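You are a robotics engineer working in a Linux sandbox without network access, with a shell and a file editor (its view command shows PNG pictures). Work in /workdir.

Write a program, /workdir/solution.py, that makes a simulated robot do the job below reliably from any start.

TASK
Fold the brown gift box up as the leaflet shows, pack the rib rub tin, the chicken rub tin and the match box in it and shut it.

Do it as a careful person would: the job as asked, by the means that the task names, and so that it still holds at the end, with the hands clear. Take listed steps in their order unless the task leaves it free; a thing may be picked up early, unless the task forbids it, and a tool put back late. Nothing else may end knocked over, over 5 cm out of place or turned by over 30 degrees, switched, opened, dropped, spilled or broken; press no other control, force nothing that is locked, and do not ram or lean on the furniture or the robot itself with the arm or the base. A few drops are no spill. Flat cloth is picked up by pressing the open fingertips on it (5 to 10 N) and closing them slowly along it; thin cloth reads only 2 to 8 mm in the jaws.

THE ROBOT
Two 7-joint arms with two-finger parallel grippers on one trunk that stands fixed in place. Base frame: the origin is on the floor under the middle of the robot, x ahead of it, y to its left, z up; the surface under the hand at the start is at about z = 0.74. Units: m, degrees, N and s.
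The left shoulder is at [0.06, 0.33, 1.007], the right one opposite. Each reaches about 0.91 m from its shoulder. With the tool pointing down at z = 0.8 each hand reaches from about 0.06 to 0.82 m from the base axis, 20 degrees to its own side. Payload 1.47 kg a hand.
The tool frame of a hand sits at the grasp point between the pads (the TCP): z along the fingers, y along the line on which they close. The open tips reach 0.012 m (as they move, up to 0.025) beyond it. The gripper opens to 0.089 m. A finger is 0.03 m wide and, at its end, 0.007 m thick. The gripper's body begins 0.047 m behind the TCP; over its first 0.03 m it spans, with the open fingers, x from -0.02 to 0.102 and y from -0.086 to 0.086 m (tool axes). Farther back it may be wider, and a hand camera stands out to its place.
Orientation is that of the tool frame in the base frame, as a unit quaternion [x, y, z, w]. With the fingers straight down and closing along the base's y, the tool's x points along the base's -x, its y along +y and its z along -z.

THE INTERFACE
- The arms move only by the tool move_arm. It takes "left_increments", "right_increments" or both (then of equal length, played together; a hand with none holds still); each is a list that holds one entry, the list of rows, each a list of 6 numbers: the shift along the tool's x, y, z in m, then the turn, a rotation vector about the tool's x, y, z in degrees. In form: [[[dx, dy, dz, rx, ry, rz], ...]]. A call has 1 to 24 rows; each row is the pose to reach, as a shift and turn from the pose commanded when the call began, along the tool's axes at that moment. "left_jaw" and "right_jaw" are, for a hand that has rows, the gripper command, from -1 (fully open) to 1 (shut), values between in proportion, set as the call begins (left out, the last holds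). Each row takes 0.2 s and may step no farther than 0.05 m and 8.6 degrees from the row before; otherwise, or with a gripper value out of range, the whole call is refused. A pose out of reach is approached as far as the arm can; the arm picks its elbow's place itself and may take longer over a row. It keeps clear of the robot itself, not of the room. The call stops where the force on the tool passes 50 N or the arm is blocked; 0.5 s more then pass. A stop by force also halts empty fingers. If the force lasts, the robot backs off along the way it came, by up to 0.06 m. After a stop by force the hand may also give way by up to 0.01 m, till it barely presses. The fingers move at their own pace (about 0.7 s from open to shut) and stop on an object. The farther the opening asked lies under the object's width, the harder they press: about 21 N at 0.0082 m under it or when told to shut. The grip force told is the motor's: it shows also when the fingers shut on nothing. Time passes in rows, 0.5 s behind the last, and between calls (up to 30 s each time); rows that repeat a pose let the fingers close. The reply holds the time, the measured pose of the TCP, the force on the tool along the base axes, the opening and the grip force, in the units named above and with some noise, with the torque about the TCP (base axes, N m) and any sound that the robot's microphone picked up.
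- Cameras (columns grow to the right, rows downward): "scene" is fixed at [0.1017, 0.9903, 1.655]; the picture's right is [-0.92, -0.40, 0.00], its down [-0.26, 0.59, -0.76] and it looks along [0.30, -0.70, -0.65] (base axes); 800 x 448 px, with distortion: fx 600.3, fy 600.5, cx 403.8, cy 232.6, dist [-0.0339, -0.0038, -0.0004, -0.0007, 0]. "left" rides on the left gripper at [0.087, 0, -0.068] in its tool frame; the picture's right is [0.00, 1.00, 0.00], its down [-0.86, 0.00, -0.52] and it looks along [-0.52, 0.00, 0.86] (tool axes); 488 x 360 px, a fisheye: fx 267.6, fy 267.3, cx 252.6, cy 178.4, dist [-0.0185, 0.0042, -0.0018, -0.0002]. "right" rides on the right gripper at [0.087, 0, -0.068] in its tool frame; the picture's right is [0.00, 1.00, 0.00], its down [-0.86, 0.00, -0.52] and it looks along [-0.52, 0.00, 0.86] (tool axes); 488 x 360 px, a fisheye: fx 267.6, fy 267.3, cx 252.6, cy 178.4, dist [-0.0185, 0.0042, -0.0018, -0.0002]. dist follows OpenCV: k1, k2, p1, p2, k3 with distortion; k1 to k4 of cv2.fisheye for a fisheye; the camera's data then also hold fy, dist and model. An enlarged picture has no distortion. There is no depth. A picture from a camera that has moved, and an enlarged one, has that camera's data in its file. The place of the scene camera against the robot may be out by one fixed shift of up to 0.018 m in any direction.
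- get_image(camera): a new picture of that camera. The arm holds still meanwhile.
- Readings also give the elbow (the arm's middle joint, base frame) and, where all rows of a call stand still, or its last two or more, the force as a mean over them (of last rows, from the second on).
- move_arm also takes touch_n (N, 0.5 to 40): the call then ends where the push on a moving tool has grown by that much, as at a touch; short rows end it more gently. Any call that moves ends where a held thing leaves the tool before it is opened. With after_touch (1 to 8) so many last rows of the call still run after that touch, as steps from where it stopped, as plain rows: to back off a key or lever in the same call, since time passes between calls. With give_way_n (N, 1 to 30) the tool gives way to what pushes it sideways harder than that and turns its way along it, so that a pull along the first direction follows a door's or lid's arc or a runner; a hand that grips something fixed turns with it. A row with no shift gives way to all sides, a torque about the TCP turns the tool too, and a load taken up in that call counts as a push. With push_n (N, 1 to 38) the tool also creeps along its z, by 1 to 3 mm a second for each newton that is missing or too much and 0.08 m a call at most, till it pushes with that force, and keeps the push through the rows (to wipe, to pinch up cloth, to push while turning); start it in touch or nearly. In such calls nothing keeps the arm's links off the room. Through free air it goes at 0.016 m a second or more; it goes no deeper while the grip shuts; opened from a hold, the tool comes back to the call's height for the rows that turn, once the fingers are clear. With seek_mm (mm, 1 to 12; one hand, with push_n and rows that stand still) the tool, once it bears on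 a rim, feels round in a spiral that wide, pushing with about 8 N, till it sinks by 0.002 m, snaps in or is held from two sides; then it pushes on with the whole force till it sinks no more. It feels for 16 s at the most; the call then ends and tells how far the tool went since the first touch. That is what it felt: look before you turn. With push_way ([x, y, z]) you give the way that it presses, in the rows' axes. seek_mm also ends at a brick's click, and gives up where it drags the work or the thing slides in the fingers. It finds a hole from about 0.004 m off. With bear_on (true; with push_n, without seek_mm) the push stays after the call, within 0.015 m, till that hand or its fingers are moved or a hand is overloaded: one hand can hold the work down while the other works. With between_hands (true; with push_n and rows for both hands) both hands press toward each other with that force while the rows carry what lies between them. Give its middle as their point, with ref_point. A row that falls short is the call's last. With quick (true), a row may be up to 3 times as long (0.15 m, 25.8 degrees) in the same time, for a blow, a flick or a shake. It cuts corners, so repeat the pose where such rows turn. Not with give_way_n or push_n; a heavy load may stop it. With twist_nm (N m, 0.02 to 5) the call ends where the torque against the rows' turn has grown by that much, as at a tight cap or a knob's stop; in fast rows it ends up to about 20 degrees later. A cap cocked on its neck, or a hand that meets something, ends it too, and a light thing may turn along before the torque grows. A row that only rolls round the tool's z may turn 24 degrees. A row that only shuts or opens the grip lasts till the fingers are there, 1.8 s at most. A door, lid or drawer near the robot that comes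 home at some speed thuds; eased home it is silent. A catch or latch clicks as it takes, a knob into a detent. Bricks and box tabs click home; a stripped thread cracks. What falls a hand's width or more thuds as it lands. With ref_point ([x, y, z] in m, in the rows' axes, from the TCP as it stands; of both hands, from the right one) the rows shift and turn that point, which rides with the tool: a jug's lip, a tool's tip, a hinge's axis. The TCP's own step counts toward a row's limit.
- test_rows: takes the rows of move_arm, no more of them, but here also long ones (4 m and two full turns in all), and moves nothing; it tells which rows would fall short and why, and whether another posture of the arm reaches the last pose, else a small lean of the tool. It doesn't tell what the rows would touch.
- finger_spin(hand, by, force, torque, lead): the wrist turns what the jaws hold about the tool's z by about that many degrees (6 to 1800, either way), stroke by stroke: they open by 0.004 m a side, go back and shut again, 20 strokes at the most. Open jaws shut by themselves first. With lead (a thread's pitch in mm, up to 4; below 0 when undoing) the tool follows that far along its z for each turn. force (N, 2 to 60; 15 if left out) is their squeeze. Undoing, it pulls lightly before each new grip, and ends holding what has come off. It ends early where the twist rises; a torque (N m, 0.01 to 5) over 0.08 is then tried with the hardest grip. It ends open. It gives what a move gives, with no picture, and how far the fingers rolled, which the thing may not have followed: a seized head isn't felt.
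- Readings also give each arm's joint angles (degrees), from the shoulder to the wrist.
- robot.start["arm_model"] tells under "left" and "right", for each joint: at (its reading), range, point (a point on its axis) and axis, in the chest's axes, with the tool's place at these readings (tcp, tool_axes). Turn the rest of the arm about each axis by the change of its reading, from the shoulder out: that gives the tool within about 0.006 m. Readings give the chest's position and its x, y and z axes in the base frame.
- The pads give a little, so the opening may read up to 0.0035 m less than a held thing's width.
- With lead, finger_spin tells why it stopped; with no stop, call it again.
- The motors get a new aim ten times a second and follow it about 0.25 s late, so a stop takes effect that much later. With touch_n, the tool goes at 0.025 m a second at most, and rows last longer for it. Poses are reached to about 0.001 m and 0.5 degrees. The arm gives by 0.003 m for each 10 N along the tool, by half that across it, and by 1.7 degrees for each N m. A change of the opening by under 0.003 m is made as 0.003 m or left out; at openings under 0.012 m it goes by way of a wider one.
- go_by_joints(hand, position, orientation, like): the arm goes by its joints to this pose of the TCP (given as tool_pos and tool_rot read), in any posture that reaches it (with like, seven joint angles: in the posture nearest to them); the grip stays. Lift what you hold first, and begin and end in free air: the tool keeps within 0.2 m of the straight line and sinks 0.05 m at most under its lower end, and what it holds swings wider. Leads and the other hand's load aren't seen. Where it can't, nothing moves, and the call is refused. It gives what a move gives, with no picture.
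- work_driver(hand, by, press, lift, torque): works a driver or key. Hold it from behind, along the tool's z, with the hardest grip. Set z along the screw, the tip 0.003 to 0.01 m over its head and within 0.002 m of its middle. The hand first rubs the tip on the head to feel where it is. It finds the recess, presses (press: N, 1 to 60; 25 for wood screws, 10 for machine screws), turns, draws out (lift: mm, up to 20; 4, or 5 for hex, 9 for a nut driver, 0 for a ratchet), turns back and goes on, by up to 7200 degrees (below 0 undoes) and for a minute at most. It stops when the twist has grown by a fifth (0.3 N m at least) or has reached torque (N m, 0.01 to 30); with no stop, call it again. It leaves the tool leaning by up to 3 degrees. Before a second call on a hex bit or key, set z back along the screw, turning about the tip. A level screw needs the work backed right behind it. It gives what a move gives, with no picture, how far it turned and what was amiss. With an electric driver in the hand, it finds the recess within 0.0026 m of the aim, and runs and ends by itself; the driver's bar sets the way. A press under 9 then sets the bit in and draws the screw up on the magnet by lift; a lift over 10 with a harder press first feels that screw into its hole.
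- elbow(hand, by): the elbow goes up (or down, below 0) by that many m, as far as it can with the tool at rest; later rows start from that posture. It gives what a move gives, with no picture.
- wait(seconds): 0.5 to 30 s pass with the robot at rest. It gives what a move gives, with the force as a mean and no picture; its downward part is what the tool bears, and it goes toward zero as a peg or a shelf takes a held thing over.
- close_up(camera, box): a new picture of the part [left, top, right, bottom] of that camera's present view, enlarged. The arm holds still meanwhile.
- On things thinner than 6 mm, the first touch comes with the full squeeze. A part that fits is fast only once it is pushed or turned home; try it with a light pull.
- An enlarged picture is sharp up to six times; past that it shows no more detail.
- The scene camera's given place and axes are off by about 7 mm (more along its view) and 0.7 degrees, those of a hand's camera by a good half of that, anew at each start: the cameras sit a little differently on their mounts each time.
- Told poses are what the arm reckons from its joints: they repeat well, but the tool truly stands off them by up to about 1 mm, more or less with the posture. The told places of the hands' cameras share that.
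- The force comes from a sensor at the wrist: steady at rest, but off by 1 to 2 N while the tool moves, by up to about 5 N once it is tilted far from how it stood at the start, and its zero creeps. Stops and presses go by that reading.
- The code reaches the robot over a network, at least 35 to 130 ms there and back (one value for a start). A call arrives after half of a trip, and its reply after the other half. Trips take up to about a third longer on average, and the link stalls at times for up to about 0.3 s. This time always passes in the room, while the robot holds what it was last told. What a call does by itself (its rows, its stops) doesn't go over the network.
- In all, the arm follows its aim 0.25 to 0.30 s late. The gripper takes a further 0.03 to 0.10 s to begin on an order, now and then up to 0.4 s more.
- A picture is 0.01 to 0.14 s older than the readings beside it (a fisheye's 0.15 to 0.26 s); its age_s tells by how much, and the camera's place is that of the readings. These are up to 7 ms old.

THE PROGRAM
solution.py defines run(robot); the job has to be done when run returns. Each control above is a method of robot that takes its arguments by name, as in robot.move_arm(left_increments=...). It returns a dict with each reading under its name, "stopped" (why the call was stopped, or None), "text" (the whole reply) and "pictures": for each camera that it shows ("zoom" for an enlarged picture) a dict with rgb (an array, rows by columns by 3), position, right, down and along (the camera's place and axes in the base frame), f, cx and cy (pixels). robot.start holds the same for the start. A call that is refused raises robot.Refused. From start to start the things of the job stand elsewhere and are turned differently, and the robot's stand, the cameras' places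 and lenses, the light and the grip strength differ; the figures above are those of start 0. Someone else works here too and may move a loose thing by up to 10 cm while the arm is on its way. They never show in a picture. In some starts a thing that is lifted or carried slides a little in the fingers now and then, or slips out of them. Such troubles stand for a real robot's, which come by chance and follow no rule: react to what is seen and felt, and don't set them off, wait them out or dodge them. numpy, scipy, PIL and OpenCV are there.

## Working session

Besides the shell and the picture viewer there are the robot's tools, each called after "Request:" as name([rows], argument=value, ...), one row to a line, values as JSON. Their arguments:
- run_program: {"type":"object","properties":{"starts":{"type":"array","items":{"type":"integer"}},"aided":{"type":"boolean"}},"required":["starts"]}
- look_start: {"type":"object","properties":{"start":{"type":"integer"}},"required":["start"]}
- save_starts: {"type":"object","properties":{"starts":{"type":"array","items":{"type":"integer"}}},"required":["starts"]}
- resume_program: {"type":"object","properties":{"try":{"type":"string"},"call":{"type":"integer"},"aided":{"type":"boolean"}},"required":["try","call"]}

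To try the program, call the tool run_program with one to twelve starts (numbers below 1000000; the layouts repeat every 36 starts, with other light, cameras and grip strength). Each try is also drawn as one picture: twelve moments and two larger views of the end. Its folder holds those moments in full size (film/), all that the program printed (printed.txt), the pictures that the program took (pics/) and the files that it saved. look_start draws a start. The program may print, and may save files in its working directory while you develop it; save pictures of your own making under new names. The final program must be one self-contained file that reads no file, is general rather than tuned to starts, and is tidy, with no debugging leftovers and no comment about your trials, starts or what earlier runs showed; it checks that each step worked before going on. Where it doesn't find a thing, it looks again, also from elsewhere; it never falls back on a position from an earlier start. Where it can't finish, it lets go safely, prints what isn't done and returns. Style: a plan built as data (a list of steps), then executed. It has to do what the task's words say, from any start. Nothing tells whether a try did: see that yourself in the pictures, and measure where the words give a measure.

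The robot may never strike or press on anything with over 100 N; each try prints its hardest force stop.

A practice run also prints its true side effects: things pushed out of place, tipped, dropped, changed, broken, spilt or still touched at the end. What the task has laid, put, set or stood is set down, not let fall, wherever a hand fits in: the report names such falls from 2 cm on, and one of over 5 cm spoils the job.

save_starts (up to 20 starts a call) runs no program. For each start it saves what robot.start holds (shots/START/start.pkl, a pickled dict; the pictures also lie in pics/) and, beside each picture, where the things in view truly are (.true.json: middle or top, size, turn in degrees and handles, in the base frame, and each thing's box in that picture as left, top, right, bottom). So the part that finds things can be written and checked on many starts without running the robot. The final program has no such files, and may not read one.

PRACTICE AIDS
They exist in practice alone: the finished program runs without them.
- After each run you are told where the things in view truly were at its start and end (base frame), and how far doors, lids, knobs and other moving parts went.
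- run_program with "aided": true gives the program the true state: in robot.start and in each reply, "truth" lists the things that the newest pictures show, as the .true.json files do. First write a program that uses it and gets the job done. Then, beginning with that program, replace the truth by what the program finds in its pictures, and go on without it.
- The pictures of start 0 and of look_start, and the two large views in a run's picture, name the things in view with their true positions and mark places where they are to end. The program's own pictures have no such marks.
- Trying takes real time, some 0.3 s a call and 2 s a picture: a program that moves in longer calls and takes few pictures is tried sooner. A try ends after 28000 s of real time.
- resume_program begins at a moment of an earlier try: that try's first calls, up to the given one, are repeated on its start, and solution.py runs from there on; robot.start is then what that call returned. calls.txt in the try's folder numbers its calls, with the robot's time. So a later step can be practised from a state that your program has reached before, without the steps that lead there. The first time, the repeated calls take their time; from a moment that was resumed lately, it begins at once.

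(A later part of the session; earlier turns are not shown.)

```bash
cd /workdir && cat src/p1_base.py src/p2_model.py src/p4_arms.py
```

```text
"""Folds the gift box as its leaflet shows, packs the two tins and the match box in it and shuts it.

The work is the list PLAN at the end of this file. Places in the room are in metres in the robot's
base frame; places on the box are in millimetres in the frame of its floor; angles are in degrees.
"""
from collections import namedtuple
from contextlib import suppress
from itertools import product

import cv2
import numpy as np
from scipy.spatial.transform import Rotation

TABLE = 0.74
UP = np.array([0.0, 0.0, 1.0])
HANDS = ('left', 'right')
SIDE = {'left': -1, 'right': 1}
OTHER = {'left': 'right', 'right': 'left'}
WIDE = 0.0889


class Failed(Exception):
    """A step did not come out as it should."""


def require(condition, otherwise):
    if not condition:
        raise Failed(otherwise)


# ---------------------------------------------------------------- geometry

def sin(angle):
    return np.sin(np.radians(angle))


def cos(angle):
    return np.cos(np.radians(angle))


def wrap(angle, period=360):
    return (angle + period / 2) % period - period / 2


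def unit(vector):
    vector = np.asarray(vector, float)
    return vector / np.linalg.norm(vector)


def rot(axis, angle):
    return cv2.Rodrigues(unit(axis) * np.radians(angle))[0]


def pointing(z, x):
    """The tool's axes with the fingers along z and the camera on the side of x."""
    z = unit(z)
    x = unit(x - z * (z @ x))
    return np.column_stack([x, np.cross(z, x), z])


def down(angle):
    """Fingers straight down, the camera at this bearing from them."""
    return pointing(-UP, np.array([cos(angle), sin(angle), 0]))


def bearing(R):
    """Which way a frame's x axis points, seen from above."""
    return np.degrees(np.arctan2(R[1, 0], R[0, 0]))


def steps(first, last, size):
    return np.linspace(first, last, int(np.ceil(abs(last - first) / size)) + 1)[1:]


def tween(keys, counts):
    """Values that lead from key to key, so many of them for each stretch."""
    keys = np.array(keys, float)
    return [a + (b - a) * i / n for a, b, n in zip(keys, keys[1:], counts) for i in range(1, n + 1)]


class Pose(namedtuple('Pose', 'p R')):
    """Place and axes of a tool."""

    def shifted(self, by):
        return Pose(self.p + np.asarray(by), self.R)

    def back(self, by):
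        return self.shifted(-by * self.R[:, 2])

    def toward(self, other, share):
        turn = Rotation.from_matrix(self.R.T @ other.R).as_rotvec()
        return Pose(self.p + (other.p - self.p) * share, self.R @ cv2.Rodrigues(turn * share)[0])

    def gap(self, other):
        turn = Rotation.from_matrix(self.R.T @ other.R).magnitude()
        return np.linalg.norm(other.p - self.p), np.degrees(turn)

    def near(self, other, distance, angle):
        return np.less(self.gap(other), (distance, angle)).all()


def tip(point, R, opening=0.0, aside=0.0):
    """The pose that puts the fingertips' middle, or a spot aside of it along tool y, at a point."""
    swing = (opening / 2 - 0.009) / 0.055
    beyond = 0.055 * np.sqrt(1 - swing ** 2) - 0.0299
    return Pose(point - R @ np.array([0, aside, beyond]), R)


def on_corner(point, R):
    """The pose in which shut fingers that lean stand on their lowest corner, their middle above a point."""
    return tip(point + UP * (np.abs(R[2]) @ (0.015, 0.006, 0)), R)


def pad(point, R, opening, way, behind=0.0):
    """The pose that puts the pad's end of the finger lying toward `way` at a point."""
    return tip(point, R, opening, np.sign(R[:, 1] @ way) * (opening / 2 + behind))


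# ---------------------------------------------------------------- the things

class Plate:
    """A flat part: its outline, sampled densely, its thickness and the crease that it hangs on."""

    def __init__(self, outline, thickness, parent=None, crease=(0, 0), axis=(1, 0)):
        self.outline = np.array(outline, float) / 1000
        self.thickness = thickness / 1000
        self.parent = parent
        self.crease = np.array([*crease, thickness / 2]) / 1000
        self.axis = np.array([*axis, 0.0])
        points, tangents = [], []
        for a, b in zip(self.outline, np.roll(self.outline, -1, axis=0)):
            count = int(np.linalg.norm(b - a) / 0.007) + 1
            points += [[*(a + (b - a) * (i + 0.5) / count), 0] for i in range(count)]
            tangents += [[*unit(b - a), 0]] * count
        self.points, self.tangents = np.array(points), np.array(tangents)


CARD = 2.8


def gift_box():
    """The blank lying flat: x to the right, y toward the lid, z up, the origin under the floor."""
    def both(half):
        return half + [(-x, y) for x, y in reversed(half)]

    plates = {
        'floor': Plate(both([(108.2, -66.5), (108.2, 66.5)]), CARD),
        'front': Plate(both([(4, -129.5), (8, -132.5), (11, -139.5), (104.8, -139.5), (104.8, -66.5)]),
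                       CARD, 'floor', (0, -66.5), (-1, 0)),
        'back': Plate(both([(104.8, 66.5), (104.8, 139.7)]), CARD, 'floor', (0, 66.5)),
        'lid': Plate(both([(97, 139.7), (97, 269)]), CARD, 'back', (0, 139.7)),
        'flap': Plate(both([(92, 269), (92, 315), (89.3, 325.5), (82, 332.8), (72, 335.5)]), CARD, 'lid', (0, 269)),
    }
    ear = [(104.8, 68.5), (166.8, 68.5), (166.8, 121), (142, 134.3), (104.8, 137.2)]
    sides = {
        'front ear': ('front', [(x, -y) for x, y in ear]),
        'back ear': ('back', ear),
        'outer': ('floor', [(108.2, -67.3), (181.3, -67.3), (181.3, 67.3), (108.2, 67.3)]),
        'top': ('{} outer', [(181.3, -63.7), (188.1, -63.7), (188.1, 63.7), (181.3, 63.7)]),
        'inner': ('{} top', [(188.1, -63.3), (259.2, -60.8), (259.2, -48), (260.7, -46), (260.7, -24), (259.2, -22),
                             (259.2, 22), (260.7, 24), (260.7, 46), (259.2, 48), (259.2, 60.8), (188.1, 63.3)]),
        'wing': ('lid', [(97, 141), (106, 142.5), (119, 148.7), (131, 158), (143, 171), (158, 193),
                         (160.4, 200), (160.4, 238.7), (97, 262.8)]),
    }
    for (side, k), (name, (parent, outline)) in product(SIDE.items(), sides.items()):
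        plates[f'{side} {name}'] = Plate([(k * x, y) for x, y in outline], CARD, parent.format(side),
                                         (k * outline[0][0], 0), (0, -k))
    return plates


class Thing:
    """Plates joined by creases: where the first one lies and how far each crease is bent."""

    def __init__(self, plates, c, R, angles=()):
        self.plates, self.c, self.R, self.angles = plates, np.array(c, float), R, dict(angles)
        self.frames = {}

    @property
    def yaw(self):
        return bearing(self.R)

    def angle(self, name):
        return self.angles.get(name, 0)

    def bent(self, angles=(), **more):
        return Thing(self.plates, self.c, self.R, {**self.angles, **dict(angles), **more})

    def moved(self, by):
        return Thing(self.plates, self.c + by, self.R, self.angles)

    def laid(self, place, yaw):
        """The same thing, level on the table."""
        return Thing(self.plates, [place[0], place[1], TABLE], rot(UP, yaw), self.angles)

    def carried(self, start, end):
        """The same thing after a ride with a tool from one pose to another."""
        turn = end.R @ start.R.T
        return Thing(self.plates, end.p + turn @ (self.c - start.p), turn @ self.R, self.angles)

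    def swung(self, point, axis, angle):
        turn, pivot = rot(self.V(*axis), angle), self.P(*point)
        return Thing(self.plates, pivot + turn @ (self.c - pivot), turn @ self.R, self.angles)

    def grounded(self):
        return self.moved(UP * (TABLE - self.rim()[0][:, 2].min()))

    def frame(self, name):
        if name is None:
            return self.R, self.c
        if name not in self.frames:
            plate = self.plates[name]
            R, c = self.frame(plate.parent)
            turn = rot(plate.axis, self.angle(name))
            self.frames[name] = R @ turn, c + R @ (plate.crease - turn @ plate.crease)
        return self.frames[name]

    def P(self, x, y, z=CARD / 2, on=None):
        """A point of a plate, given in millimetres as on the flat blank, in the room."""
        R, c = self.frame(on)
        return c + R @ np.array([x, y, z]) / 1000

    def V(self, x, y, z, on=None):
        """A direction that rides on a plate, in the room."""
        return self.frame(on)[0] @ np.array([x, y, z], float)

    def local(self, point):
        return self.R.T @ (point - self.c) * 1000

    def rim(self):
        """Points round all plates on their lower and upper faces, and the outline's direction there."""
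        parts = []
        for name, plate in self.plates.items():
            R, c = self.frame(name)
            lower = plate.points @ R.T + c
            parts.append([lower, lower + R[:, 2] * plate.thickness, plate.tangents @ R.T])
        return np.concatenate(parts, axis=1)

    def rings(self, rim):
        """Splits values that belong to the rim's points by plate."""
        return np.split(rim, np.cumsum([len(plate.points) for plate in self.plates.values()])[:-1])

    def pinch(self, on, x, y, inward, camera):
        """The pose that holds a plate by its faces, with the fingertips at (x, y)."""
        return tip(self.P(x, y, on=on), pointing(self.V(*inward, 0, on), self.V(*camera, 0, on)), 0.003)


def block(length, width, height):
    corners = [(length * i / 2, width * j / 2) for i, j in ((-1, -1), (1, -1), (1, 1), (-1, 1))]
    return Thing({'body': Plate(corners, height, axis=(0, 1))}, [0, 0, TABLE], np.eye(3))


BLANK = Thing(gift_box(), [0, 0, TABLE], np.eye(3))
Item = namedtuple('Item', 'colour length width height')
ITEMS = {
    'rib rub tin': Item('red', 94, 54, 16),
    'chicken rub tin': Item('yellow', 94, 54, 16),
    'match box': Item('blue', 110, 46, 16),
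}


# ---------------------------------------------------------------- moving

# The joint angles near which an arm begins a piece of work, so that it stays within its ranges.
POSTURES = {
    'survey': (0, -20, 0, 110, 0, 70, -150),
    'watch': (0, -10, 0, 110, 20, 70, 110),
    'hook': (35, 0, 35, 150, -60, 35, 30),
    'front': (30, 0, 20, 135, -20, 35, -30),
    'wing': (-20, 30, 10, 110, 70, 80, 120),
    'back ear': (0, 34, -16, 100, 66, 92, 150),
    'front ear': (-20, 10, 10, 130, 70, 80, 0),
    'ears': (-15, 12, 42, 115, -10, 55, -145),
    'side': (0, 10, 0, 130, 50, 60, 20),
    'pick': (0, 0, 0, 120, 0, 60, -30),
    'reach': (0, 40, 0, 70, 0, 90, -150),
    'flap': (-15, 25, 10, 105, 65, 85, 10),
    'lid': (-25, 45, 22, 96, 72, 83, 46),
    'tuck': (10, 0, 10, 100, 0, 70, 120),
    'backstop': (-20, 30, 10, 100, 70, 80, -60),
}
GIVE = 0.00045  # m by which an arm yields for each newton


def paced(start, ways, step, turn):
    """Rows, each a pose for every moving hand, that lead from the start along the ways in small steps."""
    rows, last = [], start
    for i in range(max(map(len, ways.values()))):
        goal = {hand: way[min(i, len(way) - 1)] for hand, way in ways.items()}
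        gaps = np.array([last[hand].gap(goal[hand]) for hand in ways])
        count = max(1, int(np.ceil((gaps / (step, turn)).max() - 1e-3)))
        rows += [{hand: last[hand].toward(goal[hand], j / count) for hand in ways} for j in range(1, count + 1)]
        last = goal
    return rows


def increment(start, pose):
    turn = Rotation.from_matrix(start.R.T @ pose.R).as_rotvec(degrees=True)
    return (start.R.T @ (pose.p - start.p)).tolist() + turn.tolist()


class Arms:
    """Both arms, moved by poses in the room. After every call it checks that they still hold what they should."""

    def __init__(self, robot):
        self.robot, self.reply = robot, robot.start
        self.aim = {hand: self.pose(hand) for hand in HANDS}
        self.unsure = set(HANDS)
        self.holding = {}
        self.clicks = 0
        self.mounts = {hand: np.zeros(6) for hand in HANDS}

    def pose(self, hand):
        place, turn = self.reply[f'{hand}_tool_pos'], self.reply[f'{hand}_tool_rot']
        return Pose(np.array(place, float), Rotation.from_quat(turn).as_matrix())

    def opening(self, hand):
        return self.reply[f'{hand}_opening']

    def force(self, hand):
        return np.array(self.reply.get(f'{hand}_mean force', self.reply[f'{hand}_contact_force']))

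    def call(self, control, **arguments):
        try:
            self.reply = getattr(self.robot, control)(**arguments)
        except self.robot.Refused as refusal:
            raise Failed(f'the robot refused a move ({refusal})') from None
        self.clicks += self.reply['text'].count('click')
        return self.reply['stopped']

    def check_holds(self):
        for hand, width in list(self.holding.items()):
            if self.opening(hand) < width / 2:
                del self.holding[hand]
                raise Failed(f'the {hand} hand lost its hold')

    def reached(self, row, distance, angle):
        """Whether the hands stand at these poses, but for what they yield to the force on them."""
        return all(self.pose(hand).near(pose.shifted(self.force(hand) * GIVE), distance, angle)
                   for hand, pose in row.items())

    def play(self, rows, jaws, **options):
        """One call of move_arm; gives why it was stopped, if it was."""
        for hand in rows[0]:
            options[f'{hand}_increments'] = [[increment(self.aim[hand], row[hand]) for row in rows]]
            if hand in jaws:
                options[f'{hand}_jaw'] = float(np.clip(1 - 2 * jaws[hand] / WIDE, -1, 1))
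                self.holding.pop(hand, None)
        stopped = self.call('move_arm', **options)
        if not (stopped or 'push_n' in options or self.reached(rows[-1], 0.015, 6)):
            stopped = 'at the end of its reach'
        for hand, pose in rows[-1].items():
            self.aim[hand] = self.pose(hand) if stopped else pose
            if stopped or not self.reached({hand: pose}, 0.004, 2):
                self.unsure.add(hand)
        self.check_holds()
        require(not stopped or 'left the tool' in stopped or 'as was asked' in stopped, f'the arm was {stopped}')
        return stopped

    def move(self, ways, jaws=(), step=0.045, turn=8.4, free=False, **options):
        """Leads hands along lists of poses; gives whether a touch ended that. `free` ways end in free air."""
        rows = paced(self.aim, ways, step, turn)
        for _ in range(8):
            stopped = self.play(rows[:24], jaws, **options)
            if stopped and 'as was asked' in stopped:
                return True
            rows, jaws = rows[int(stopped.split()[3]) - 1 if stopped else 24:], ()
            if not rows:
                break
            rows = paced(self.aim, {hand: [row[hand] for row in rows] for hand in ways}, step, turn)
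        require(not rows, 'a move did not come to its end')
        if free:
            self.aim.update({hand: self.pose(hand) for hand in self.unsure & set(ways)})
            self.unsure -= set(ways)
        return False

    def press(self, hand, way, force, **options):
        """Leads a hand along a way while it pushes straight down."""
        downward = (self.aim[hand].R.T @ -UP).tolist()
        self.play(paced(self.aim, {hand: way}, 0.045, 8.4), (), push_n=force, push_way=downward, **options)
        sunk = self.pose(hand).p - self.force(hand) * GIVE - self.aim[hand].p
        self.aim[hand] = self.aim[hand].shifted(UP * sunk[2])
        self.unsure.add(hand)

    def bear_down(self, hand, force):
        """Presses a hand down and keeps that up, without dragging sideways at what lies under it."""
        self.press(hand, [self.aim[hand]] * 8, force)
        eased = self.aim[hand].shifted(self.force(hand) * (1, 1, 0) * GIVE)
        self.press(hand, [eased] * 4, force, bear_on=True)

    def go(self, hand, pose, posture):
        """Brings a hand through free air to a pose, with the arm in one of the postures."""
        stopped = self.call('go_by_joints', hand=hand, position=pose.p.tolist(), like=list(POSTURES[posture]),
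                            orientation=Rotation.from_matrix(pose.R).as_quat().tolist())
        self.aim[hand] = self.pose(hand) if stopped else pose
        self.unsure.discard(hand)
        require(not stopped, f'the arm was {stopped}')

    def grip(self, jaws):
        self.move({hand: [self.aim[hand]] for hand in jaws}, jaws)

    def has(self, hand, width, leeway, what):
        """Checks by the opening that the shut jaws are on the thing meant, and keeps an eye on that from now on."""
        require(abs(self.opening(hand) - width) <= leeway, f'the {hand} hand did not get hold of {what}')
        self.holding[hand] = width

    def wait(self, seconds):
        self.call('wait', seconds=seconds)

    def views(self, hands=HANDS):
        self.wait(0.5)
        return [View(hand, self.robot.get_image(camera=hand)['pictures'][hand], self.mounts[hand]) for hand in hands]
```

```bash
cd /workdir && cat src/p3_see.py; cat dev/build.py; ls runs/048_start59 runs/047_start59; cat /tmp/x2.py
```

```text
# ---------------------------------------------------------------- seeing

# Colours as logarithms of red and of blue over green, counted from the table's colour.
TONES = {'table': (0, 0), 'card': (0.53, -0.25), 'red': (1.0, -0.05), 'yellow': (0.5, -0.68),
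         'blue': (0.02, 0.41), 'grey': (0.38, -0.03), 'green': (0.15, -0.6)}
CELL = 0.004
GRID = np.stack(np.meshgrid(np.arange(0, 1.2, CELL), np.arange(-0.8, 0.8, CELL), [TABLE], indexing='ij'), -1)[:, :, 0]


class Fit(namedtuple('Fit', 'thing found wrong doubt')):
    """A thing fitted to pictures: how many points of its outline were found, how many lie on bare table."""

    @property
    def score(self):
        return self.found - 3 * self.wrong

    def sound(self, least):
        return self.found >= least and self.wrong < 0.2 * self.found


def sample(image, pixels, how=cv2.INTER_LINEAR):
    return cv2.remap(image, pixels.astype(np.float32), None, how)


def cell_of(points):
    """Points of the room as (column, row) of the table map."""
    return np.round((points - GRID[0, 0])[..., 1::-1] / CELL).astype(np.int32)


def footprint(thing, margin=0.0):
    """The cells of the table map that a thing covers, grown by a margin."""
    cells = np.zeros(GRID.shape[:2], np.uint8)
    for ring in thing.rings(cell_of(thing.rim()[0])):
        cv2.fillPoly(cells, [ring], 1)
    return clearance(cells) <= margin


def clearance(cells):
    """For each cell of the table map, how far the nearest of the given cells is."""
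    return cv2.distanceTransform((cells == 0).astype(np.uint8), cv2.DIST_L2, 5) * CELL


class View:
    """A picture from a hand's fisheye camera."""

    def __init__(self, hand, picture, mount):
        self.hand, self.picture, self.mount = hand, picture, mount
        self.rgb = cv2.GaussianBlur(picture['rgb'].astype(np.float32), (0, 0), 0.6)
        logs = np.log(self.rgb + 4)
        tone = logs[..., ::2] - logs[..., 1:2]
        teal = (np.abs(tone - (-0.38, 0.03)) < 0.18).all(-1) & (self.rgb[..., 1] > 50)
        tone -= np.median(tone[teal], axis=0) if teal.sum() > 2000 else (-0.38, 0.03)
        offs = {name: np.linalg.norm(tone - centre, axis=-1) for name, centre in TONES.items()}
        nearest = np.minimum.reduce(list(offs.values()))
        lit = self.rgb.max(-1) > 30
        self.masks = {name: ((off == nearest) & (off < 0.3) & lit).astype(np.uint8) for name, off in offs.items()}
        self.masks['other'] = 1 - self.masks['table']

    def camera(self):
        """The camera's place and axes, corrected for how it sits on its mount."""
        axes = np.column_stack([self.picture[axis] for axis in ('right', 'down', 'along')])
        return self.picture['position'] + axes @ self.mount[:3], axes @ cv2.Rodrigues(self.mount[3:])[0]

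    def project(self, points):
        eye, axes = self.camera()
        ray = (points - eye) @ axes
        radius = np.hypot(ray[..., 0], ray[..., 1]) + 1e-12
        angle = np.minimum(np.arctan2(radius, ray[..., 2]), 1.6)
        angle = angle * np.polyval([*self.picture['dist'][::-1], 1], angle ** 2)
        focus = np.array([self.picture['f'], self.picture['fy']])
        return ray[..., :2] * (angle / radius)[..., None] * focus + (self.picture['cx'], self.picture['cy'])

    def shows(self, pixels):
        return ((pixels > 4) & (pixels < np.array(self.rgb.shape[1::-1]) - 5)).all(-1)

    def cover(self, thing):
        """The pixels that a thing would cover."""
        cover = np.zeros(self.rgb.shape[:2], np.uint8)
        for face in self.project(thing.rim()[:2]):
            for ring in thing.rings(np.round(face * 16).astype(np.int32)):
                cv2.fillPoly(cover, [ring], 1, shift=4)
        return cover

    def outline(self, thing):
        """Where a thing's outline would lie: which points of its rim, on which face, facing which way."""
        lower, upper, tangents = thing.rim()
        faces, cover = np.array([self.project(lower), self.project(upper)]), self.cover(thing)
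        along = self.project(lower + tangents * 1e-3) - faces[0]
        normals = along[:, ::-1] * (1, -1) / (np.linalg.norm(along, axis=1, keepdims=True) + 1e-9)
        index, normals = np.tile(np.arange(len(lower)), 2), np.vstack([normals, -normals])
        face = (((faces[1] - faces[0])[index] * normals).sum(1) > 0).astype(int)
        pixels = faces[face, index]
        probes = pixels[:, None] + normals[:, None] * np.array([-3, 2.5, 4])[:, None]
        keep = (sample(cover, probes, cv2.INTER_NEAREST) == (1, 0, 0)).all(1) & self.shows(pixels)
        return face[keep], index[keep], pixels[keep], normals[keep]

    def bare(self, thing):
        """For the points of a thing's outline, whether the table shows inside."""
        _, _, pixels, normals = self.outline(thing)
        column, row = np.round(pixels - 3 * normals).astype(int).T
        return self.masks['table'][row, column] > 0

    def borders(self, pixels, normals, reach, inner):
        """How far along each normal the nearest change from `inner` to table lies (nan for none)."""
        if not len(pixels):
            return np.zeros(0)
        run = np.arange(-reach - 3, reach + 3.1, 0.5)
        line = pixels[:, None] + normals[:, None] * run[:, None]
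        rgb = sample(self.rgb, line)
        inside, middle, outside = rgb[:, :-12], rgb[:, 6:-6], rgb[:, 12:]
        level = ((middle - (inside + outside) / 2) * (inside - outside)).sum(-1)
        fits = (sample(self.masks[inner], line[:, :-12], cv2.INTER_NEAREST)
                & sample(self.masks['table'], line[:, 12:], cv2.INTER_NEAREST)
                & self.shows(line[:, 6:-6]) & (np.linalg.norm(inside - outside, axis=-1) > 20))
        crossing = (fits[:, :-1] & fits[:, 1:]).astype(bool) & (level[:, :-1] >= 0) & (level[:, 1:] < 0)
        at = run[6:-7] + 0.5 * level[:, :-1] / np.maximum(level[:, :-1] - level[:, 1:], 1e-6)
        at = np.where(crossing, at, np.inf)
        nearest = at[np.arange(len(at)), np.abs(at).argmin(1)]
        return np.where(np.isfinite(nearest), nearest, np.nan)


def fit(views, guess, inner, bends=(), slack=(0.02, 10), reaches=(24, 16, 10, 6, 4, 3, 3), calibrate=False):
    """Moves and bends a thing until its outline lies on the borders with the table in the views.

    `slack` says how far it may have shifted and turned, `bends` how far each crease may be off.
    With `calibrate` the cameras' places on their mounts are adjusted too.
    """
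    bends = dict(bends)
    mounts = list({view.hand: view.mount for view in views}.values()) if calibrate else []
    spread = np.array([slack[0], slack[0], slack[1], 0.5, *bends.values(), *([0.004] * 3 + [0.008] * 3) * len(mounts)])

    def state(x):
        x = x * spread
        for mount, values in zip(mounts, x[4 + len(bends):].reshape(-1, 6)):
            mount[:] = values
        angles = {name: guess.angle(name) + by for name, by in zip(bends, x[4:])}
        return Thing(guess.plates, guess.c + [x[0], x[1], 0], rot(UP, x[2]) @ guess.R, {**guess.angles, **angles})

    def across(x, outlines):
        rim = state(x).rim()
        return np.concatenate([(view.project(rim[face, index]) * normals).sum(1) + x[3] * spread[3]
                               for view, (face, index, _, normals) in zip(views, outlines)])

    x = np.zeros(len(spread))
    for reach in reaches:
        thing = state(x)
        outlines = [view.outline(thing) for view in views]
        errors = np.concatenate([view.borders(*outline[2:], reach, inner) for view, outline in zip(views, outlines)])
        seen = np.isfinite(errors)
        errors, now = errors[seen] - x[3] * spread[3], across(x, outlines)
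        slopes = np.column_stack([(across(x + step, outlines) - now)[seen] for step in np.eye(len(x)) * 0.01]) / 0.01
        change = np.zeros(len(x))
        for _ in range(4):
            weights = (1 + ((errors - slopes @ change) / (reach / 3)) ** 2) ** -2 / max(1, reach / 4) ** 2
            normal = slopes.T @ (slopes * weights[:, None]) + np.eye(len(x))
            change = np.linalg.solve(normal, slopes.T @ (errors * weights) - x)
        x = x + change
    thing = state(x)
    found = int((np.abs(errors - slopes @ change) < 1.5).sum())
    wrong = sum(view.bare(thing).sum() for view in views)
    doubt = np.sqrt(np.diag(np.linalg.inv(normal))) * spread
    return Fit(thing, found, int(wrong), dict(zip(['x', 'y', 'yaw', 'blur', *bends], doubt)))


def table_map(views, colour, height=0.0):
    """For each cell of the table, in what share of the views that see it plainly it has this colour."""
    votes, voters = np.zeros(GRID.shape[:2]), np.zeros(GRID.shape[:2])
    for view in views:
        pixels = view.project(GRID + UP * height)
        plain = sum(mask for name, mask in view.masks.items() if name not in ('grey', 'other'))
        nearness = np.linalg.norm(GRID - view.camera()[0], axis=-1) ** -3
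        votes += sample(view.masks[colour], pixels, cv2.INTER_NEAREST) * nearness
        voters += sample(plain, pixels, cv2.INTER_NEAREST) * nearness
    return votes / np.maximum(voters, 1e-6)


def find_edge(views):
    """The x of the table's near edge."""
    table = cv2.medianBlur((table_map(views, 'table') > 0.5).astype(np.uint8), 5)[:, np.abs(GRID[0, :, 1]) < 0.55]
    require(table.any(0).mean() > 0.3, 'the table is not in view')
    edge = np.percentile(table.argmax(0)[table.any(0)], 30) * CELL
    found = []
    for view in views:
        if view.camera()[0][0] > edge + 0.05:
            line = np.array([(edge, y, TABLE) for y in np.arange(-0.4, 0.4, 0.005)])
            pixels = view.project(line)
            inward = (view.project(line + (0.001, 0, 0)) - pixels) / 0.001
            scale = np.linalg.norm(inward, axis=1)
            found += list(edge + view.borders(pixels, inward / scale[:, None], 8, 'other') / scale)
    require(np.isfinite(found).sum() > 20, "the table's edge is not in view")
    return float(np.nanmedian(found))


def find_blank(views, edge):
    """Searches the whole table for the flat blank."""
    score = (table_map(views, 'card') - table_map(views, 'table')) * (GRID[..., 0] > edge)
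    score = cv2.resize(score.astype(np.float32), None, fx=0.5, fy=0.5, interpolation=cv2.INTER_AREA)
    middle = GRID[GRID.shape[0] // 2, GRID.shape[1] // 2]
    best = []
    for yaw in range(0, 360, 5):
        flat = BLANK.laid(middle, yaw)
        pattern = (2.0 * footprint(flat) - footprint(flat, 0.03))[::2, ::2]
        match = cv2.filter2D(score, -1, pattern.astype(np.float32), borderType=cv2.BORDER_CONSTANT)
        row, column = np.unravel_index(match.argmax(), match.shape)
        best.append((match.max(), yaw, GRID[2 * row, 2 * column]))
    _, yaw, place = max(best, key=lambda entry: entry[0])
    return BLANK.laid(place, yaw)


def best_of(fits):
    return max(fits, key=lambda result: result.score, default=None)


def find_box(views, guess, ways, edge):
    """Finds the box near where it is thought to be, or else farther off; gives None if it is not in view.

    `ways` are other ways in which it may be folded.
    """
    def settle(start):
        bends = [name for name in ('front', 'back', 'lid', 'flap') if start.angle(name if name == 'front' else 'back')]
        return fit(views, start, 'card', dict.fromkeys(bends, 4))

    def settle_any(start):
        return best_of(settle(start.bent(way)) for way in ({}, *ways))

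    best = settle_any(guess)
    if not best.sound(60):
        if guess.angle('back'):
            starts = [guess.moved((x, y, 0)) for x, y in product(np.arange(-0.1, 0.11, 0.05), repeat=2)]
        else:
            starts = [find_blank(views, edge).bent(guess.angles)]
        rough = best_of(fit(views, start, 'card', slack=(0.03, 15), reaches=(24, 20, 12, 8, 4)) for start in starts)
        best = settle_any(rough.thing)
    return best.thing if best.sound(60) else None


def left_behind(views, before, after, edge):
    """Whether card rather than table shows where the box was before a fold and is not after it."""
    table = block(470, 1100, 1).laid((edge + 0.245, 0), 0)
    card = bare = 0
    for view in views:
        freed = view.cover(before) & view.cover(table) & ~cv2.dilate(view.cover(after), np.ones((3, 3)))
        card, bare = card + (view.masks['card'] & freed).sum(), bare + (view.masks['table'] & freed).sum()
    return card > bare + 10


def patches(cells):
    """The rectangles round the patches of a map: middle as (row, column), area, and turn of the long side."""
    cells = cv2.morphologyEx(cells.astype(np.uint8), cv2.MORPH_CLOSE, np.ones((5, 5)))
    for contour in cv2.findContours(cells, cv2.RETR_EXTERNAL, cv2.CHAIN_APPROX_NONE)[0]:
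        (column, row), (across, along), angle = cv2.minAreaRect(contour)
        yield np.array([row, column]), cv2.contourArea(cv2.convexHull(contour)), 90 * (across > along) - angle


def fit_item(views, guess):
    return fit(views, guess, 'other', slack=(0.01, 10), reaches=(12, 8, 5, 3, 3))


def find_item(views, name, region):
    """Looks for an item within a region of the table map; gives None if it is not there."""
    item = ITEMS[name]
    size = item.length * item.width * 1e-6 / CELL ** 2
    cells = (table_map(views, item.colour, item.height / 1000) > 0.4) & region
    best = best_of(fit_item(views, block(*item[1:]).laid(GRID[0, 0, :2] + middle * CELL, yaw + turn))
                   for middle, area, yaw in patches(cells) if 0.3 < area / size < 2 for turn in (0, 90))
    return best.thing if best and best.sound(15) else None


def find_packed(views, name, box):
    """The place on the box's floor where an item's colour shows; None if it is not in the box."""
    item = ITEMS[name]
    floor = np.stack(np.meshgrid(np.arange(-104, 105, 2), np.arange(-66, 67, 2), [CARD + item.height],
                                 indexing='ij'), -1)[:, :, 0]
    seen = []
    for view in views:
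        cells = sample(view.masks[item.colour], view.project(box.c + floor @ box.R.T / 1000), cv2.INTER_NEAREST)
        seen += patches(cv2.morphologyEx(cells, cv2.MORPH_OPEN, np.ones((3, 3))))
    middle, area, _ = max(seen, key=lambda patch: patch[1], default=(None, 0, None))
    return floor[0, 0, :2] + 2 * middle if 4 * area > 0.4 * item.length * item.width else None
"""build.py [final] [stop=N] [from=RUN:STEP] [extra=file]"""
import sys,json,glob
A=dict(a.split('=') if '=' in a else (a,1) for a in sys.argv[1:])
src=''.join(open(f).read() for f in sorted(glob.glob('/workdir/src/p*.py')))
if 'final' not in A:
    d=open('/workdir/dev/dbg.py').read()
    if 'stop' in A: d=d.replace('STOP = 99',f"STOP = {A['stop']}")
    if 'from' in A:
        run,step=A['from'].split(':'); run=sorted(glob.glob(f'/workdir/runs/{run}*'))[-1]
        S=[e for e in map(json.loads,open(run+'/log.jsonl')) if e['kind']=='step' and e['step']==int(step)][0]
        d=d.replace('RESUME = None','RESUME = '+repr(S)); print(run,'call',S['n'],S['what'])
    src+=d
    if 'extra' in A: src+=open(A['extra']).read()
compile(src,'solution.py','exec'); open('/workdir/solution.py','w').write(src); print(len(src.split('\n')),'lines')
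runs/047_start59:
calls.txt
film
film.png
log.jsonl
pics
printed.txt
solution.py

runs/048_start59:
calls.txt
film
film.png
log.jsonl
pics
printed.txt
solution.py
x_a15.png
x_a45.png
x_s.png

def _show(job, tag, pic=False):
    r = job.arms.reply; T = {t['name'].replace('brown gift box ', ''): t for t in job.arms.robot.get_image(camera='scene')['truth']}
    g = lambda n: T.get(n, {}).get('now'); b = T['brown gift box']
    print(tag, 'fw', g('front wall'), 'bw', g('back wall'), 'row', g('right outer wall'), 'rfe', g('right front ear'), 'rbe', g('right back ear'), 'yaw', b['yaw'], b['centre'], 'F', np.round(r['right_contact_force'], 1), np.round(r['right_torque'], 2))
    if pic:
        from PIL import Image
        Image.fromarray(job.arms.robot.get_image(camera='right')['pictures']['right']['rgb']).save(f'x_{tag}.png')
def fold_ear(self, hand, wall):
        arms, box, ear = self.arms, self.look(), f'{hand} {wall} ear'
        k, out = SIDE[hand], 1 if wall == 'back' else -1
        slant, swing, roll = (25, 17, 0.3) if wall == 'back' else (35, 4, 0)
        along = pointing(box.V(-k * cos(slant), -out * sin(slant), 0, wall), box.V(0, out * roll, 1, wall))
        print({k: round(v, 1) for k, v in box.angles.items()})
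        def behind(angle, gap=0, height=24):
            R = rot(box.V(0, 1, 0, wall), -k * np.interp(angle, [90, 140], [0, swing])) @ along
            bent = box.bent({ear: angle})
            gap += np.abs(R.T @ bent.V(0, 0, 1, ear)) @ (16, 6.3, 0)
            return tip(bent.P(k * (146.8 - 8 * sin(angle)), out * (66.5 + height), -gap, ear), R)
        start, end = behind(0, 10, 38), behind(70, 4)
        arms.go(hand, start.back(0.07).shifted(UP * 0.11), f'{wall} ear')
        arms.move({hand: [start.back(0.06), start]}, {hand: 0}, free=True); _show(self, 's', 1)
        arms.move({hand: [behind(0, 0, 32)]}); _show(self, 'b0')
        for a in (7, 15, 30, 45, 60, 90, 120): arms.move({hand: [behind(a)]}); _show(self, f'a{a}', a in (15, 45))
PLAN[6] = Step('x', fold_ear, ('right', 'front'), EARS)
```

```bash
cd /workdir && cat runs/048_start59/printed.txt | tail -30; python3 -c "
from PIL import Image
ims=[Image.open(f'runs/048_start59/x_{t}.png') for t in ('s','a15','a45')]
W=Image.new('RGB',(488*3,360))
for i,m in enumerate(ims): W.paste(m,(488*i,0))
W.save('/tmp/a.png')"; cat dev/dbg.py; cat dev/ears.py
```

```text
{'front': np.float64(89.2), 'back': np.float64(85.6), 'lid': np.float64(0.8), 'flap': np.float64(-0.8), 'left back ear': 90, 'left front ear': 90}
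s fw 89.2 bw 85.8 row 0.0 rfe -0.7 rbe None yaw -90.0 [0.495, -0.003, 0.742] F [0.8 0.3 0. ] [-0.05  0.05  0.09]
b0 fw 89.2 bw 85.8 row 0.0 rfe -0.4 rbe None yaw -90.0 [0.495, -0.003, 0.741] F [ 1.   0.1 -0.2] [0.   0.06 0.1 ]
a7 fw 89.1 bw 85.7 row 0.0 rfe 3.1 rbe None yaw -90.0 [0.496, -0.003, 0.742] F [ 0.2 -0.2  0.1] [-0.01  0.05  0.08]
a15 fw 89.1 bw 85.6 row 0.0 rfe 5.7 rbe None yaw -89.0 [0.497, -0.003, 0.741] F [-0.1  0.1 -0.2] [0.   0.03 0.06]
a30 fw 89.0 bw 85.6 row 0.0 rfe 11.6 rbe None yaw -87.0 [0.501, -0.002, 0.742] F [-0.4 -1.   0.5] [-0.07  0.05  0.09]
a45 fw 89.0 bw 85.6 row 0.0 rfe 9.8 rbe None yaw -84.0 [0.507, -0.001, 0.742] F [-0.8 -1.3 -0.1] [0.   0.02 0.05]
a60 fw 89.1 bw 85.7 row 0.0 rfe 7.4 rbe None yaw -81.0 [0.512, 0.0, 0.742] F [-0.8 -1.4 -0.2] [0.02 0.03 0.06]
a90 fw 89.1 bw 85.7 row 0.0 rfe 1.3 rbe None yaw -76.0 [0.52, 0.0, 0.742] F [-0.7 -1.7  0.2] [0.   0.05 0.09]
a120 fw 89.1 bw 85.7 row 0.0 rfe 1.3 rbe None yaw -75.0 [0.523, 0.002, 0.742] F [-0.8 -1.4  0.3] [-0.04  0.06  0.09]
end 409.0


# ---- development harness
import json, sys, time
RESUME = None
STOP = 99
TRUE = {'front': 'front wall', 'back': 'back wall', 'lid': 'lid', 'flap': 'tuck flap'}
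for _s in HANDS:
    TRUE.update({f'{_s} front ear': f'{_s} front ear', f'{_s} back ear': f'{_s} back ear', f'{_s} outer': f'{_s} outer wall', f'{_s} top': f'{_s} wall top', f'{_s} inner': f'{_s} inner wall', f'{_s} wing': f'{_s} lid wing'})
def _plain(v):
    if isinstance(v, Thing): return dict(c=v.c.tolist(), R=v.R.tolist(), a={k: float(x) for k, x in v.angles.items()})
    if isinstance(v, (np.ndarray, np.generic)): return v.tolist()
    if callable(v): return v.__name__
    return str(v)
class Tap:
    def __init__(s, robot):
        s._r = robot; s.start = robot.start; s.Refused = robot.Refused; s.n = RESUME['n'] if RESUME else 0; s.f = open('log.jsonl', 'w'); s.t = robot.start['time']
    def log(s, **d): s.f.write(json.dumps(dict(n=s.n, **d), default=_plain) + '\n'); s.f.flush()
    def __getattr__(s, name):
        def f(**k):
            fr = sys._getframe(); at = []
            while fr:
                if fr.f_code.co_name in vars(Job): at.append(f'{fr.f_code.co_name}:{fr.f_lineno}')
                fr = fr.f_back
            aim = {h: [*s.job.arms.aim[h].p, *Rotation.from_matrix(s.job.arms.aim[h].R).as_quat()] for h in HANDS}
            try: r = getattr(s._r, name)(**k)
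            except s.Refused as e: s.log(kind='refused', at=at, call=name, why=str(e)); raise
            s.n += 1; s.t = r.get('time', s.t)
            last = {a: (b[0][-1] if a.endswith('increments') else b) for a, b in k.items()}
            s.log(kind='call', at=at, call=name, args=last, aim=aim, truth=r.get('truth'), heard=[l for l in r['text'].split('\n') if l.startswith(('heard', 'stops so'))], more=[l for l in r['text'].split('\n') if not l.startswith(('heard', 'stops so', 'left_', 'right_', 'time', 'chest', 'stopped'))],
                  r={a: b for a, b in r.items() if a.startswith(('left_', 'right_', 'time', 'stopped'))})
            return r
        return f
_find_box, _fit, _find_item, _find_packed, _fit_item = find_box, fit, find_item, find_packed, fit_item
def run(robot):
    global find_box, fit, find_item, find_packed, fit_item
    tap = Tap(robot); job = tap.job = Job(tap); arms = job.arms; first = 0; fits = []
    def fit(*a, **k): fits.append(_fit(*a, **k)); return fits[-1]
    def find_box(views, guess, *a, **k):
        fits.clear(); t = time.process_time(); r = _find_box(views, guess, *a, **k)
        tap.log(kind='look', guess=guess, box=r, found=([f for f in fits if f.thing is r] or fits)[-1].found, wrong=([f for f in fits if f.thing is r] or fits)[-1].wrong, fits=len(fits), cpu=time.process_time() - t, mounts=arms.mounts, hands=[v.hand for v in views]); return r
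    def find_item(views, name, *a, **k):
        fits.clear(); r = _find_item(views, name, *a, **k); tap.log(kind='item', name=name, item=r, fits=[(f.found, f.wrong) for f in fits]); return r
    def find_packed(views, name, box):
        r = _find_packed(views, name, box); tap.log(kind='packed', name=name, at=r); return r
    def fit_item(views, guess):
        r = _fit_item(views, guess)
        if guess.c[2] > TABLE + 0.01: tap.log(kind='inhand', guess=guess, item=r.thing, found=r.found, wrong=r.wrong)
        return r
    if RESUME:
        S = RESUME; first = S['step']; mk = lambda plates, d: Thing(plates, d['c'], np.array(d['R']), d['a'])
        job.edge = S['edge']; job.box = mk(BLANK.plates, S['box']); job.items = {n: mk(block(*ITEMS[n][1:]).plates, d) for n, d in S['items'].items()}
        job.held = S['held'] and (S['held'][0] and getattr(Job, S['held'][0]), *S['held'][1:]); arms.holding = S['holding']; arms.unsure = set(S['unsure'])
        arms.aim = {h: Pose(np.array(p), np.array(R)) for h, (p, R) in S['aim'].items()}; arms.mounts = {h: np.array(m) for h, m in S['mounts'].items()}
        for k, v in S.get('more', {}).items(): setattr(job, k, v)
    for i, step in list(enumerate(PLAN))[first:STOP]:
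        tap.log(kind='step', step=i, what=step.what, t=tap.t, edge=job.edge, box=job.box, items=job.items, held=job.held, holding=arms.holding, unsure=list(arms.unsure), aim=arms.aim, mounts=arms.mounts,
                more={k: v for k, v in vars(job).items() if k in ('packed',)})
        if not carry_out(job, step): print('GAVE UP at', i); return
    tap.log(kind='step', step=min(STOP, len(PLAN)), what='end', t=tap.t, edge=job.edge, box=job.box, items=job.items, held=job.held, holding=arms.holding, unsure=list(arms.unsure), aim=arms.aim, mounts=arms.mounts)
    print('end', tap.t)
import sys; sys.path.insert(0,'/workdir/dev')
from rep import *
import os
for run in sorted(sum([glob.glob(f'/workdir/runs/{a}*') for a in sys.argv[1:]],[])):
    if not os.path.exists(run+'/log.jsonl'): continue
    _,L=load(os.path.basename(run)); T={}; out=[]; k=0
    for e in L:
        if e['kind']=='call':
            T.update(tr(e)); A=angles(T); r=e['r']; at=e['at'][0].split(':')[0] if e['at'] else ''
            if e['call']!='move_arm': continue
            b=T['brown gift box']
            if at=='hold_ears':
                k+=1
                if k%7 in (3,4,6,0): out.append(f"f{A['fw']}b{A['bw']}e{A['lbe']}F{r['left_contact_force'][2]:.0f}"+(f"z{b['centre'][2]*1000-741:.0f}" if k%7==0 else ''))
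            if at=='fold_ear' and abs(e['args'].get('right_increments',e['args'].get('left_increments'))[1])>0 :
                m=[(n,A[n]) for n in ('lbe','lfe','rfe','rbe') if A.get(n,0)>120]
                if m: out.append(f"{m[0][0]}{m[0][1]}y{b['yaw']+90:.0f}b{A['bw']}")
    print(os.path.basename(run),' '.join(out))
```

View /tmp/a.png

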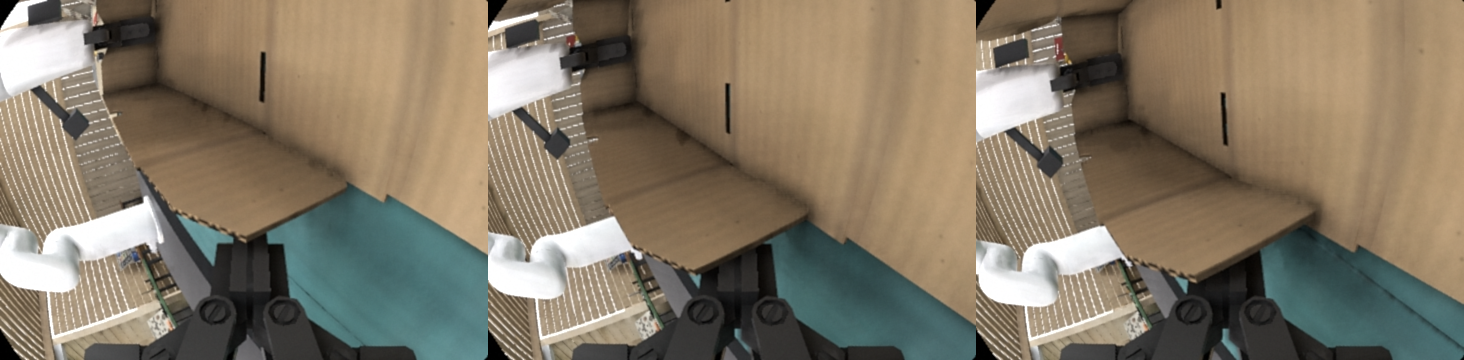

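```bash
cd /workdir && python3 dev/ears.py 047 045 044 043 042 2>&1 | cut -c1-220; cat dev/rep.py | head -60
```

```text
042_start23 
043_start18 
043_start19 
043_start23 
043_start30 
043_start34 
045_start46 lbe168y0b63 lfe172y1b64 f69b84e90F10 f78b76e86F0 f87b84e90F4 f88b85e90F1z1 rfe170y-1b84 rfe170y0b84 rbe161y3b84 rbe161y1b84
045_start51 lbe164y0b65 lfe172y0b65 f70b85e91F6 f80b78e84F0 f89b86e90F4 f90b87e89F1z0 rfe170y-1b86 rfe170y0b86 rbe164y3b87 rbe164y1b87
045_start54 lbe162y-1b62 lfe172y0b62 f70b84e91F7 f79b77e87F0 f88b86e89F4 f89b86e89F2z0 rfe170y-2b86 rfe170y-1b86 rbe163y2b86 rbe163y0b86
045_start59 
045_start68 lbe166y0b64 lfe172y1b65 f68b87e90F8 f77b76e85F-0 f87b85e90F3 f88b85e90F1z2 rfe170y-1b85 rbe162y3b85 rbe162y1b85
045_start69 lbe162y-1b64 lfe172y0b64 f70b85e91F8 f80b77e83F0 f89b85e90F4 f90b86e90F2z0 rfe171y-1b86 rfe171y0b86 rbe167y2b86 rbe167y0b86
047_start59 lbe164y-1b64 lfe172y0b65 f70b86e90F4 f79b76e84F-0 f89b85e89F4 f90b86e89F0z0 f71b83e90F5 f80b76e84F-0 f90b86e90F2 f90b86e90F1z1 rfe158y-2b85 rfe158y-1b85 rbe161y2b85 rbe161y0b85
047_start60 lbe164y0b63 lfe172y0b63 f70b82e91F10 f80b77e87F0 f88b85e90F3 f89b86e90F2z0 rfe170y-1b86 rfe170y0b86 rbe166y2b86 rbe166y1b86
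047_start69 lbe163y-1b66 lfe172y0b66 f70b84e90F6 f80b77e84F-0 f88b85e90F4 f89b86e90F1z0 rfe169y-1b87 rfe169y0b87 rbe166y2b87 rbe166y1b87
047_start70 lbe166y0b62 lfe172y1b63 f69b84e90F10 f78b75e89F-1 f87b84e90F4 f89b85e90F1z2 rfe172y-1b84 rfe172y0b84 rbe163y3b84 rbe163y1b84
047_start82 lbe164y0b65 lfe172y1b65 f70b83e91F9 f80b78e84F0 f89b86e90F6 f89b86e90F4z0 rfe170y0b87 rfe170y0b87 rbe166y2b87 rbe166y1b87
047_start90 lbe165y0b62 lfe172y1b64 f69b84e91F8 f78b76e88F-0 f88b85e90F3 f88b86e90F1z1 rfe167y-1b86 rfe167y0b86 rbe162y3b85 rbe162y1b85
"""rep.py RUN [first last] [-v]: a try's log in short."""
import sys,json,glob,numpy as np
from scipy.spatial.transform import Rotation as Rot
def load(run):
    run=(glob.glob(f'/workdir/runs/{run}') or sorted(glob.glob(f'/workdir/runs/{run}*')))[-1]; return run,[json.loads(l) for l in open(run+'/log.jsonl')]
short=lambda n:''.join(w[0] for w in n.split())
def tr(e): return {t['name'].replace('brown gift box ',''):t for t in e.get('truth') or []}
def angles(T): return {short(n):round(t['now']) for n,t in T.items() if 'now' in t}
def tyaw(T):
    for a,c in (('left outer wall','right outer wall'),):
        if a in T and c in T: d=np.array(T[c]['pivot'])-T[a]['pivot']; return np.degrees(np.arctan2(d[1],d[0]))
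    return T['brown gift box']['yaw']
yaw=lambda b:np.degrees(np.arctan2(b['R'][1][0],b['R'][0][0])); wrap=lambda a,p=360:(a+p/2)%p-p/2
I=lambda v:np.round(v).astype(int).tolist()
if __name__=='__main__':
    run,L=load(sys.argv[1]); nums=[int(a) for a in sys.argv[2:] if a.isdigit()]; a,b=(nums+[0,99][len(nums):]); v='-v' in sys.argv
    lastn=-1; T={}; step=0; shown={}; print(run)
    for e in L:
        if e['kind']=='step':
            step=e['step']
            if a<=step<=b: print(f"## {step} {e['what']} t={e['t']:.0f} n={e['n']}")
        if e['kind']=='call': now=tr(e); T.update(now)
        if not a<=step<b: continue
        if e['kind']=='refused': print('  REFUSED',e['at'],e['why'][:150])
        if e['kind']=='look' and (e['n']!=lastn or e['fits']>1):
            lastn=e['n']
            t=T.get('brown gift box'); B=e['box']; A=angles(T); ch={k:x for k,x in A.items() if abs(x-shown.get(k,0))>2}; shown.update(ch)
            print(f"  #{e['n']} look {e['found']}/{e['wrong']}"+(f" x{e['fits']}" if e['fits']>1 else ''),*(['at',I(np.array(B['c'][:2])*1000),round(yaw(B))] if B else ['NONE']),*(['err',I((np.array(B['c'][:2])-t['centre'][:2])*1000),f"{wrap(yaw(B)-tyaw(T)):.1f}",
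                  ' '.join(f"{k[:2]}{B['a'][k]-T[n]['now']:+.0f}" for k,n in (('front','front wall'),('back','back wall'),('lid','lid'),('flap','tuck flap')) if k in B['a'] and n in T and abs(B['a'][k]-T[n]['now'])>2.5)] if B and t else []),'|',' '.join(f'{k}={x}' for k,x in ch.items()))
        if e['kind']=='packed' and e['at'] is not None:
            t,bb=T[e['name']],T['brown gift box']; y=np.radians(tyaw(T)); d=(np.array(t['centre'])-bb['centre'])*1000
            print(f"  #{e['n']} {short(e['name'])} packed",I(e['at']),'true',I([np.cos(y)*d[0]+np.sin(y)*d[1],-np.sin(y)*d[0]+np.cos(y)*d[1],d[2],wrap(t['yaw']-tyaw(T)-90,180)]))
        if e['kind']=='inhand':
            c=np.array(e['item']['c']); t=min([T[n] for n in ('match box','rib rub tin','chicken rub tin') if n in T],key=lambda t:np.linalg.norm(t['centre']-c))
            print(f"  #{e['n']} in hand {e['found']}/{e['wrong']} moved",I((c-e['guess']['c'])*1000),'err',I((c+[0,0,0.008]-t['centre'])*1000),'tilt',t['tilt'])
        if e['kind']=='item':
            t=T.get(e['name']); B=e['item']; print(f"  #{e['n']} {short(e['name'])}",max(e['fits'],default=None),*(['at',I(np.array(B['c'][:2])*1000)] if B else ['NONE']),*(['err',I((np.array(B['c'][:2])-t['centre'][:2])*1000),f"{wrap(yaw(B)-t['yaw'],180):.0f}"] if B and t else []))
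        if e['kind']=='call' and e['call'] in('move_arm','go_by_joints'):
            r=e['r']; out=[]; odd=r['stopped'] and not e['at'][0].startswith('set_down') or e['heard'] and 'heard' in e['heard'][-1]
            for h in ('left','right'):
                p=np.array(e['aim'][h][:3]); R=Rot.from_quat(e['aim'][h][3:]); k=e['args']
                if h+'_increments' in k: row=np.array(k[h+'_increments']); p,R=p+R.apply(row[:3]),R*Rot.from_rotvec(row[3:],degrees=True)
                elif k.get('hand')==h: p,R=np.array(k['position']),Rot.from_quat(k['orientation'])
                else: continue
                err=(np.array(r[h+'_tool_pos'])-p)*1000; ang=np.degrees((R.inv()*Rot.from_quat(r[h+'_tool_rot'])).magnitude()); F=np.array(r[h+'_contact_force']); q=np.array(r[h+'_joint angles'])
                bad=('push_n' not in k and (np.linalg.norm(err)>(9 if 'touch_n' in k else 6) or np.linalg.norm(F)>12)) or ang>2.5 or np.abs(q[[0,2,4,6]]).max()>172
                odd=odd or bad; out.append(f"{h[0]} e={I(err)} {ang:.1f} F={I(F)} o={r[h+'_opening']*1000:.1f}"+(f' q={I(q)}' if bad else ''))
            if v or odd:
                A=angles(now); ch={k:x for k,x in A.items() if abs(x-shown.get(k,0))>2}; shown.update(ch); t=now.get('brown gift box')
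                print(f"  #{e['n']} {r['time']:.0f}s {e['at'][0]}",' '.join(out),(r['stopped'] or '')[11:70],*[h for h in e['heard'] if 'heard' in h],'|',*([I(np.array(t['centre'])*1000),t['yaw']] if t and v else []),' '.join(f'{k}={x}' for k,x in ch.items()))
```

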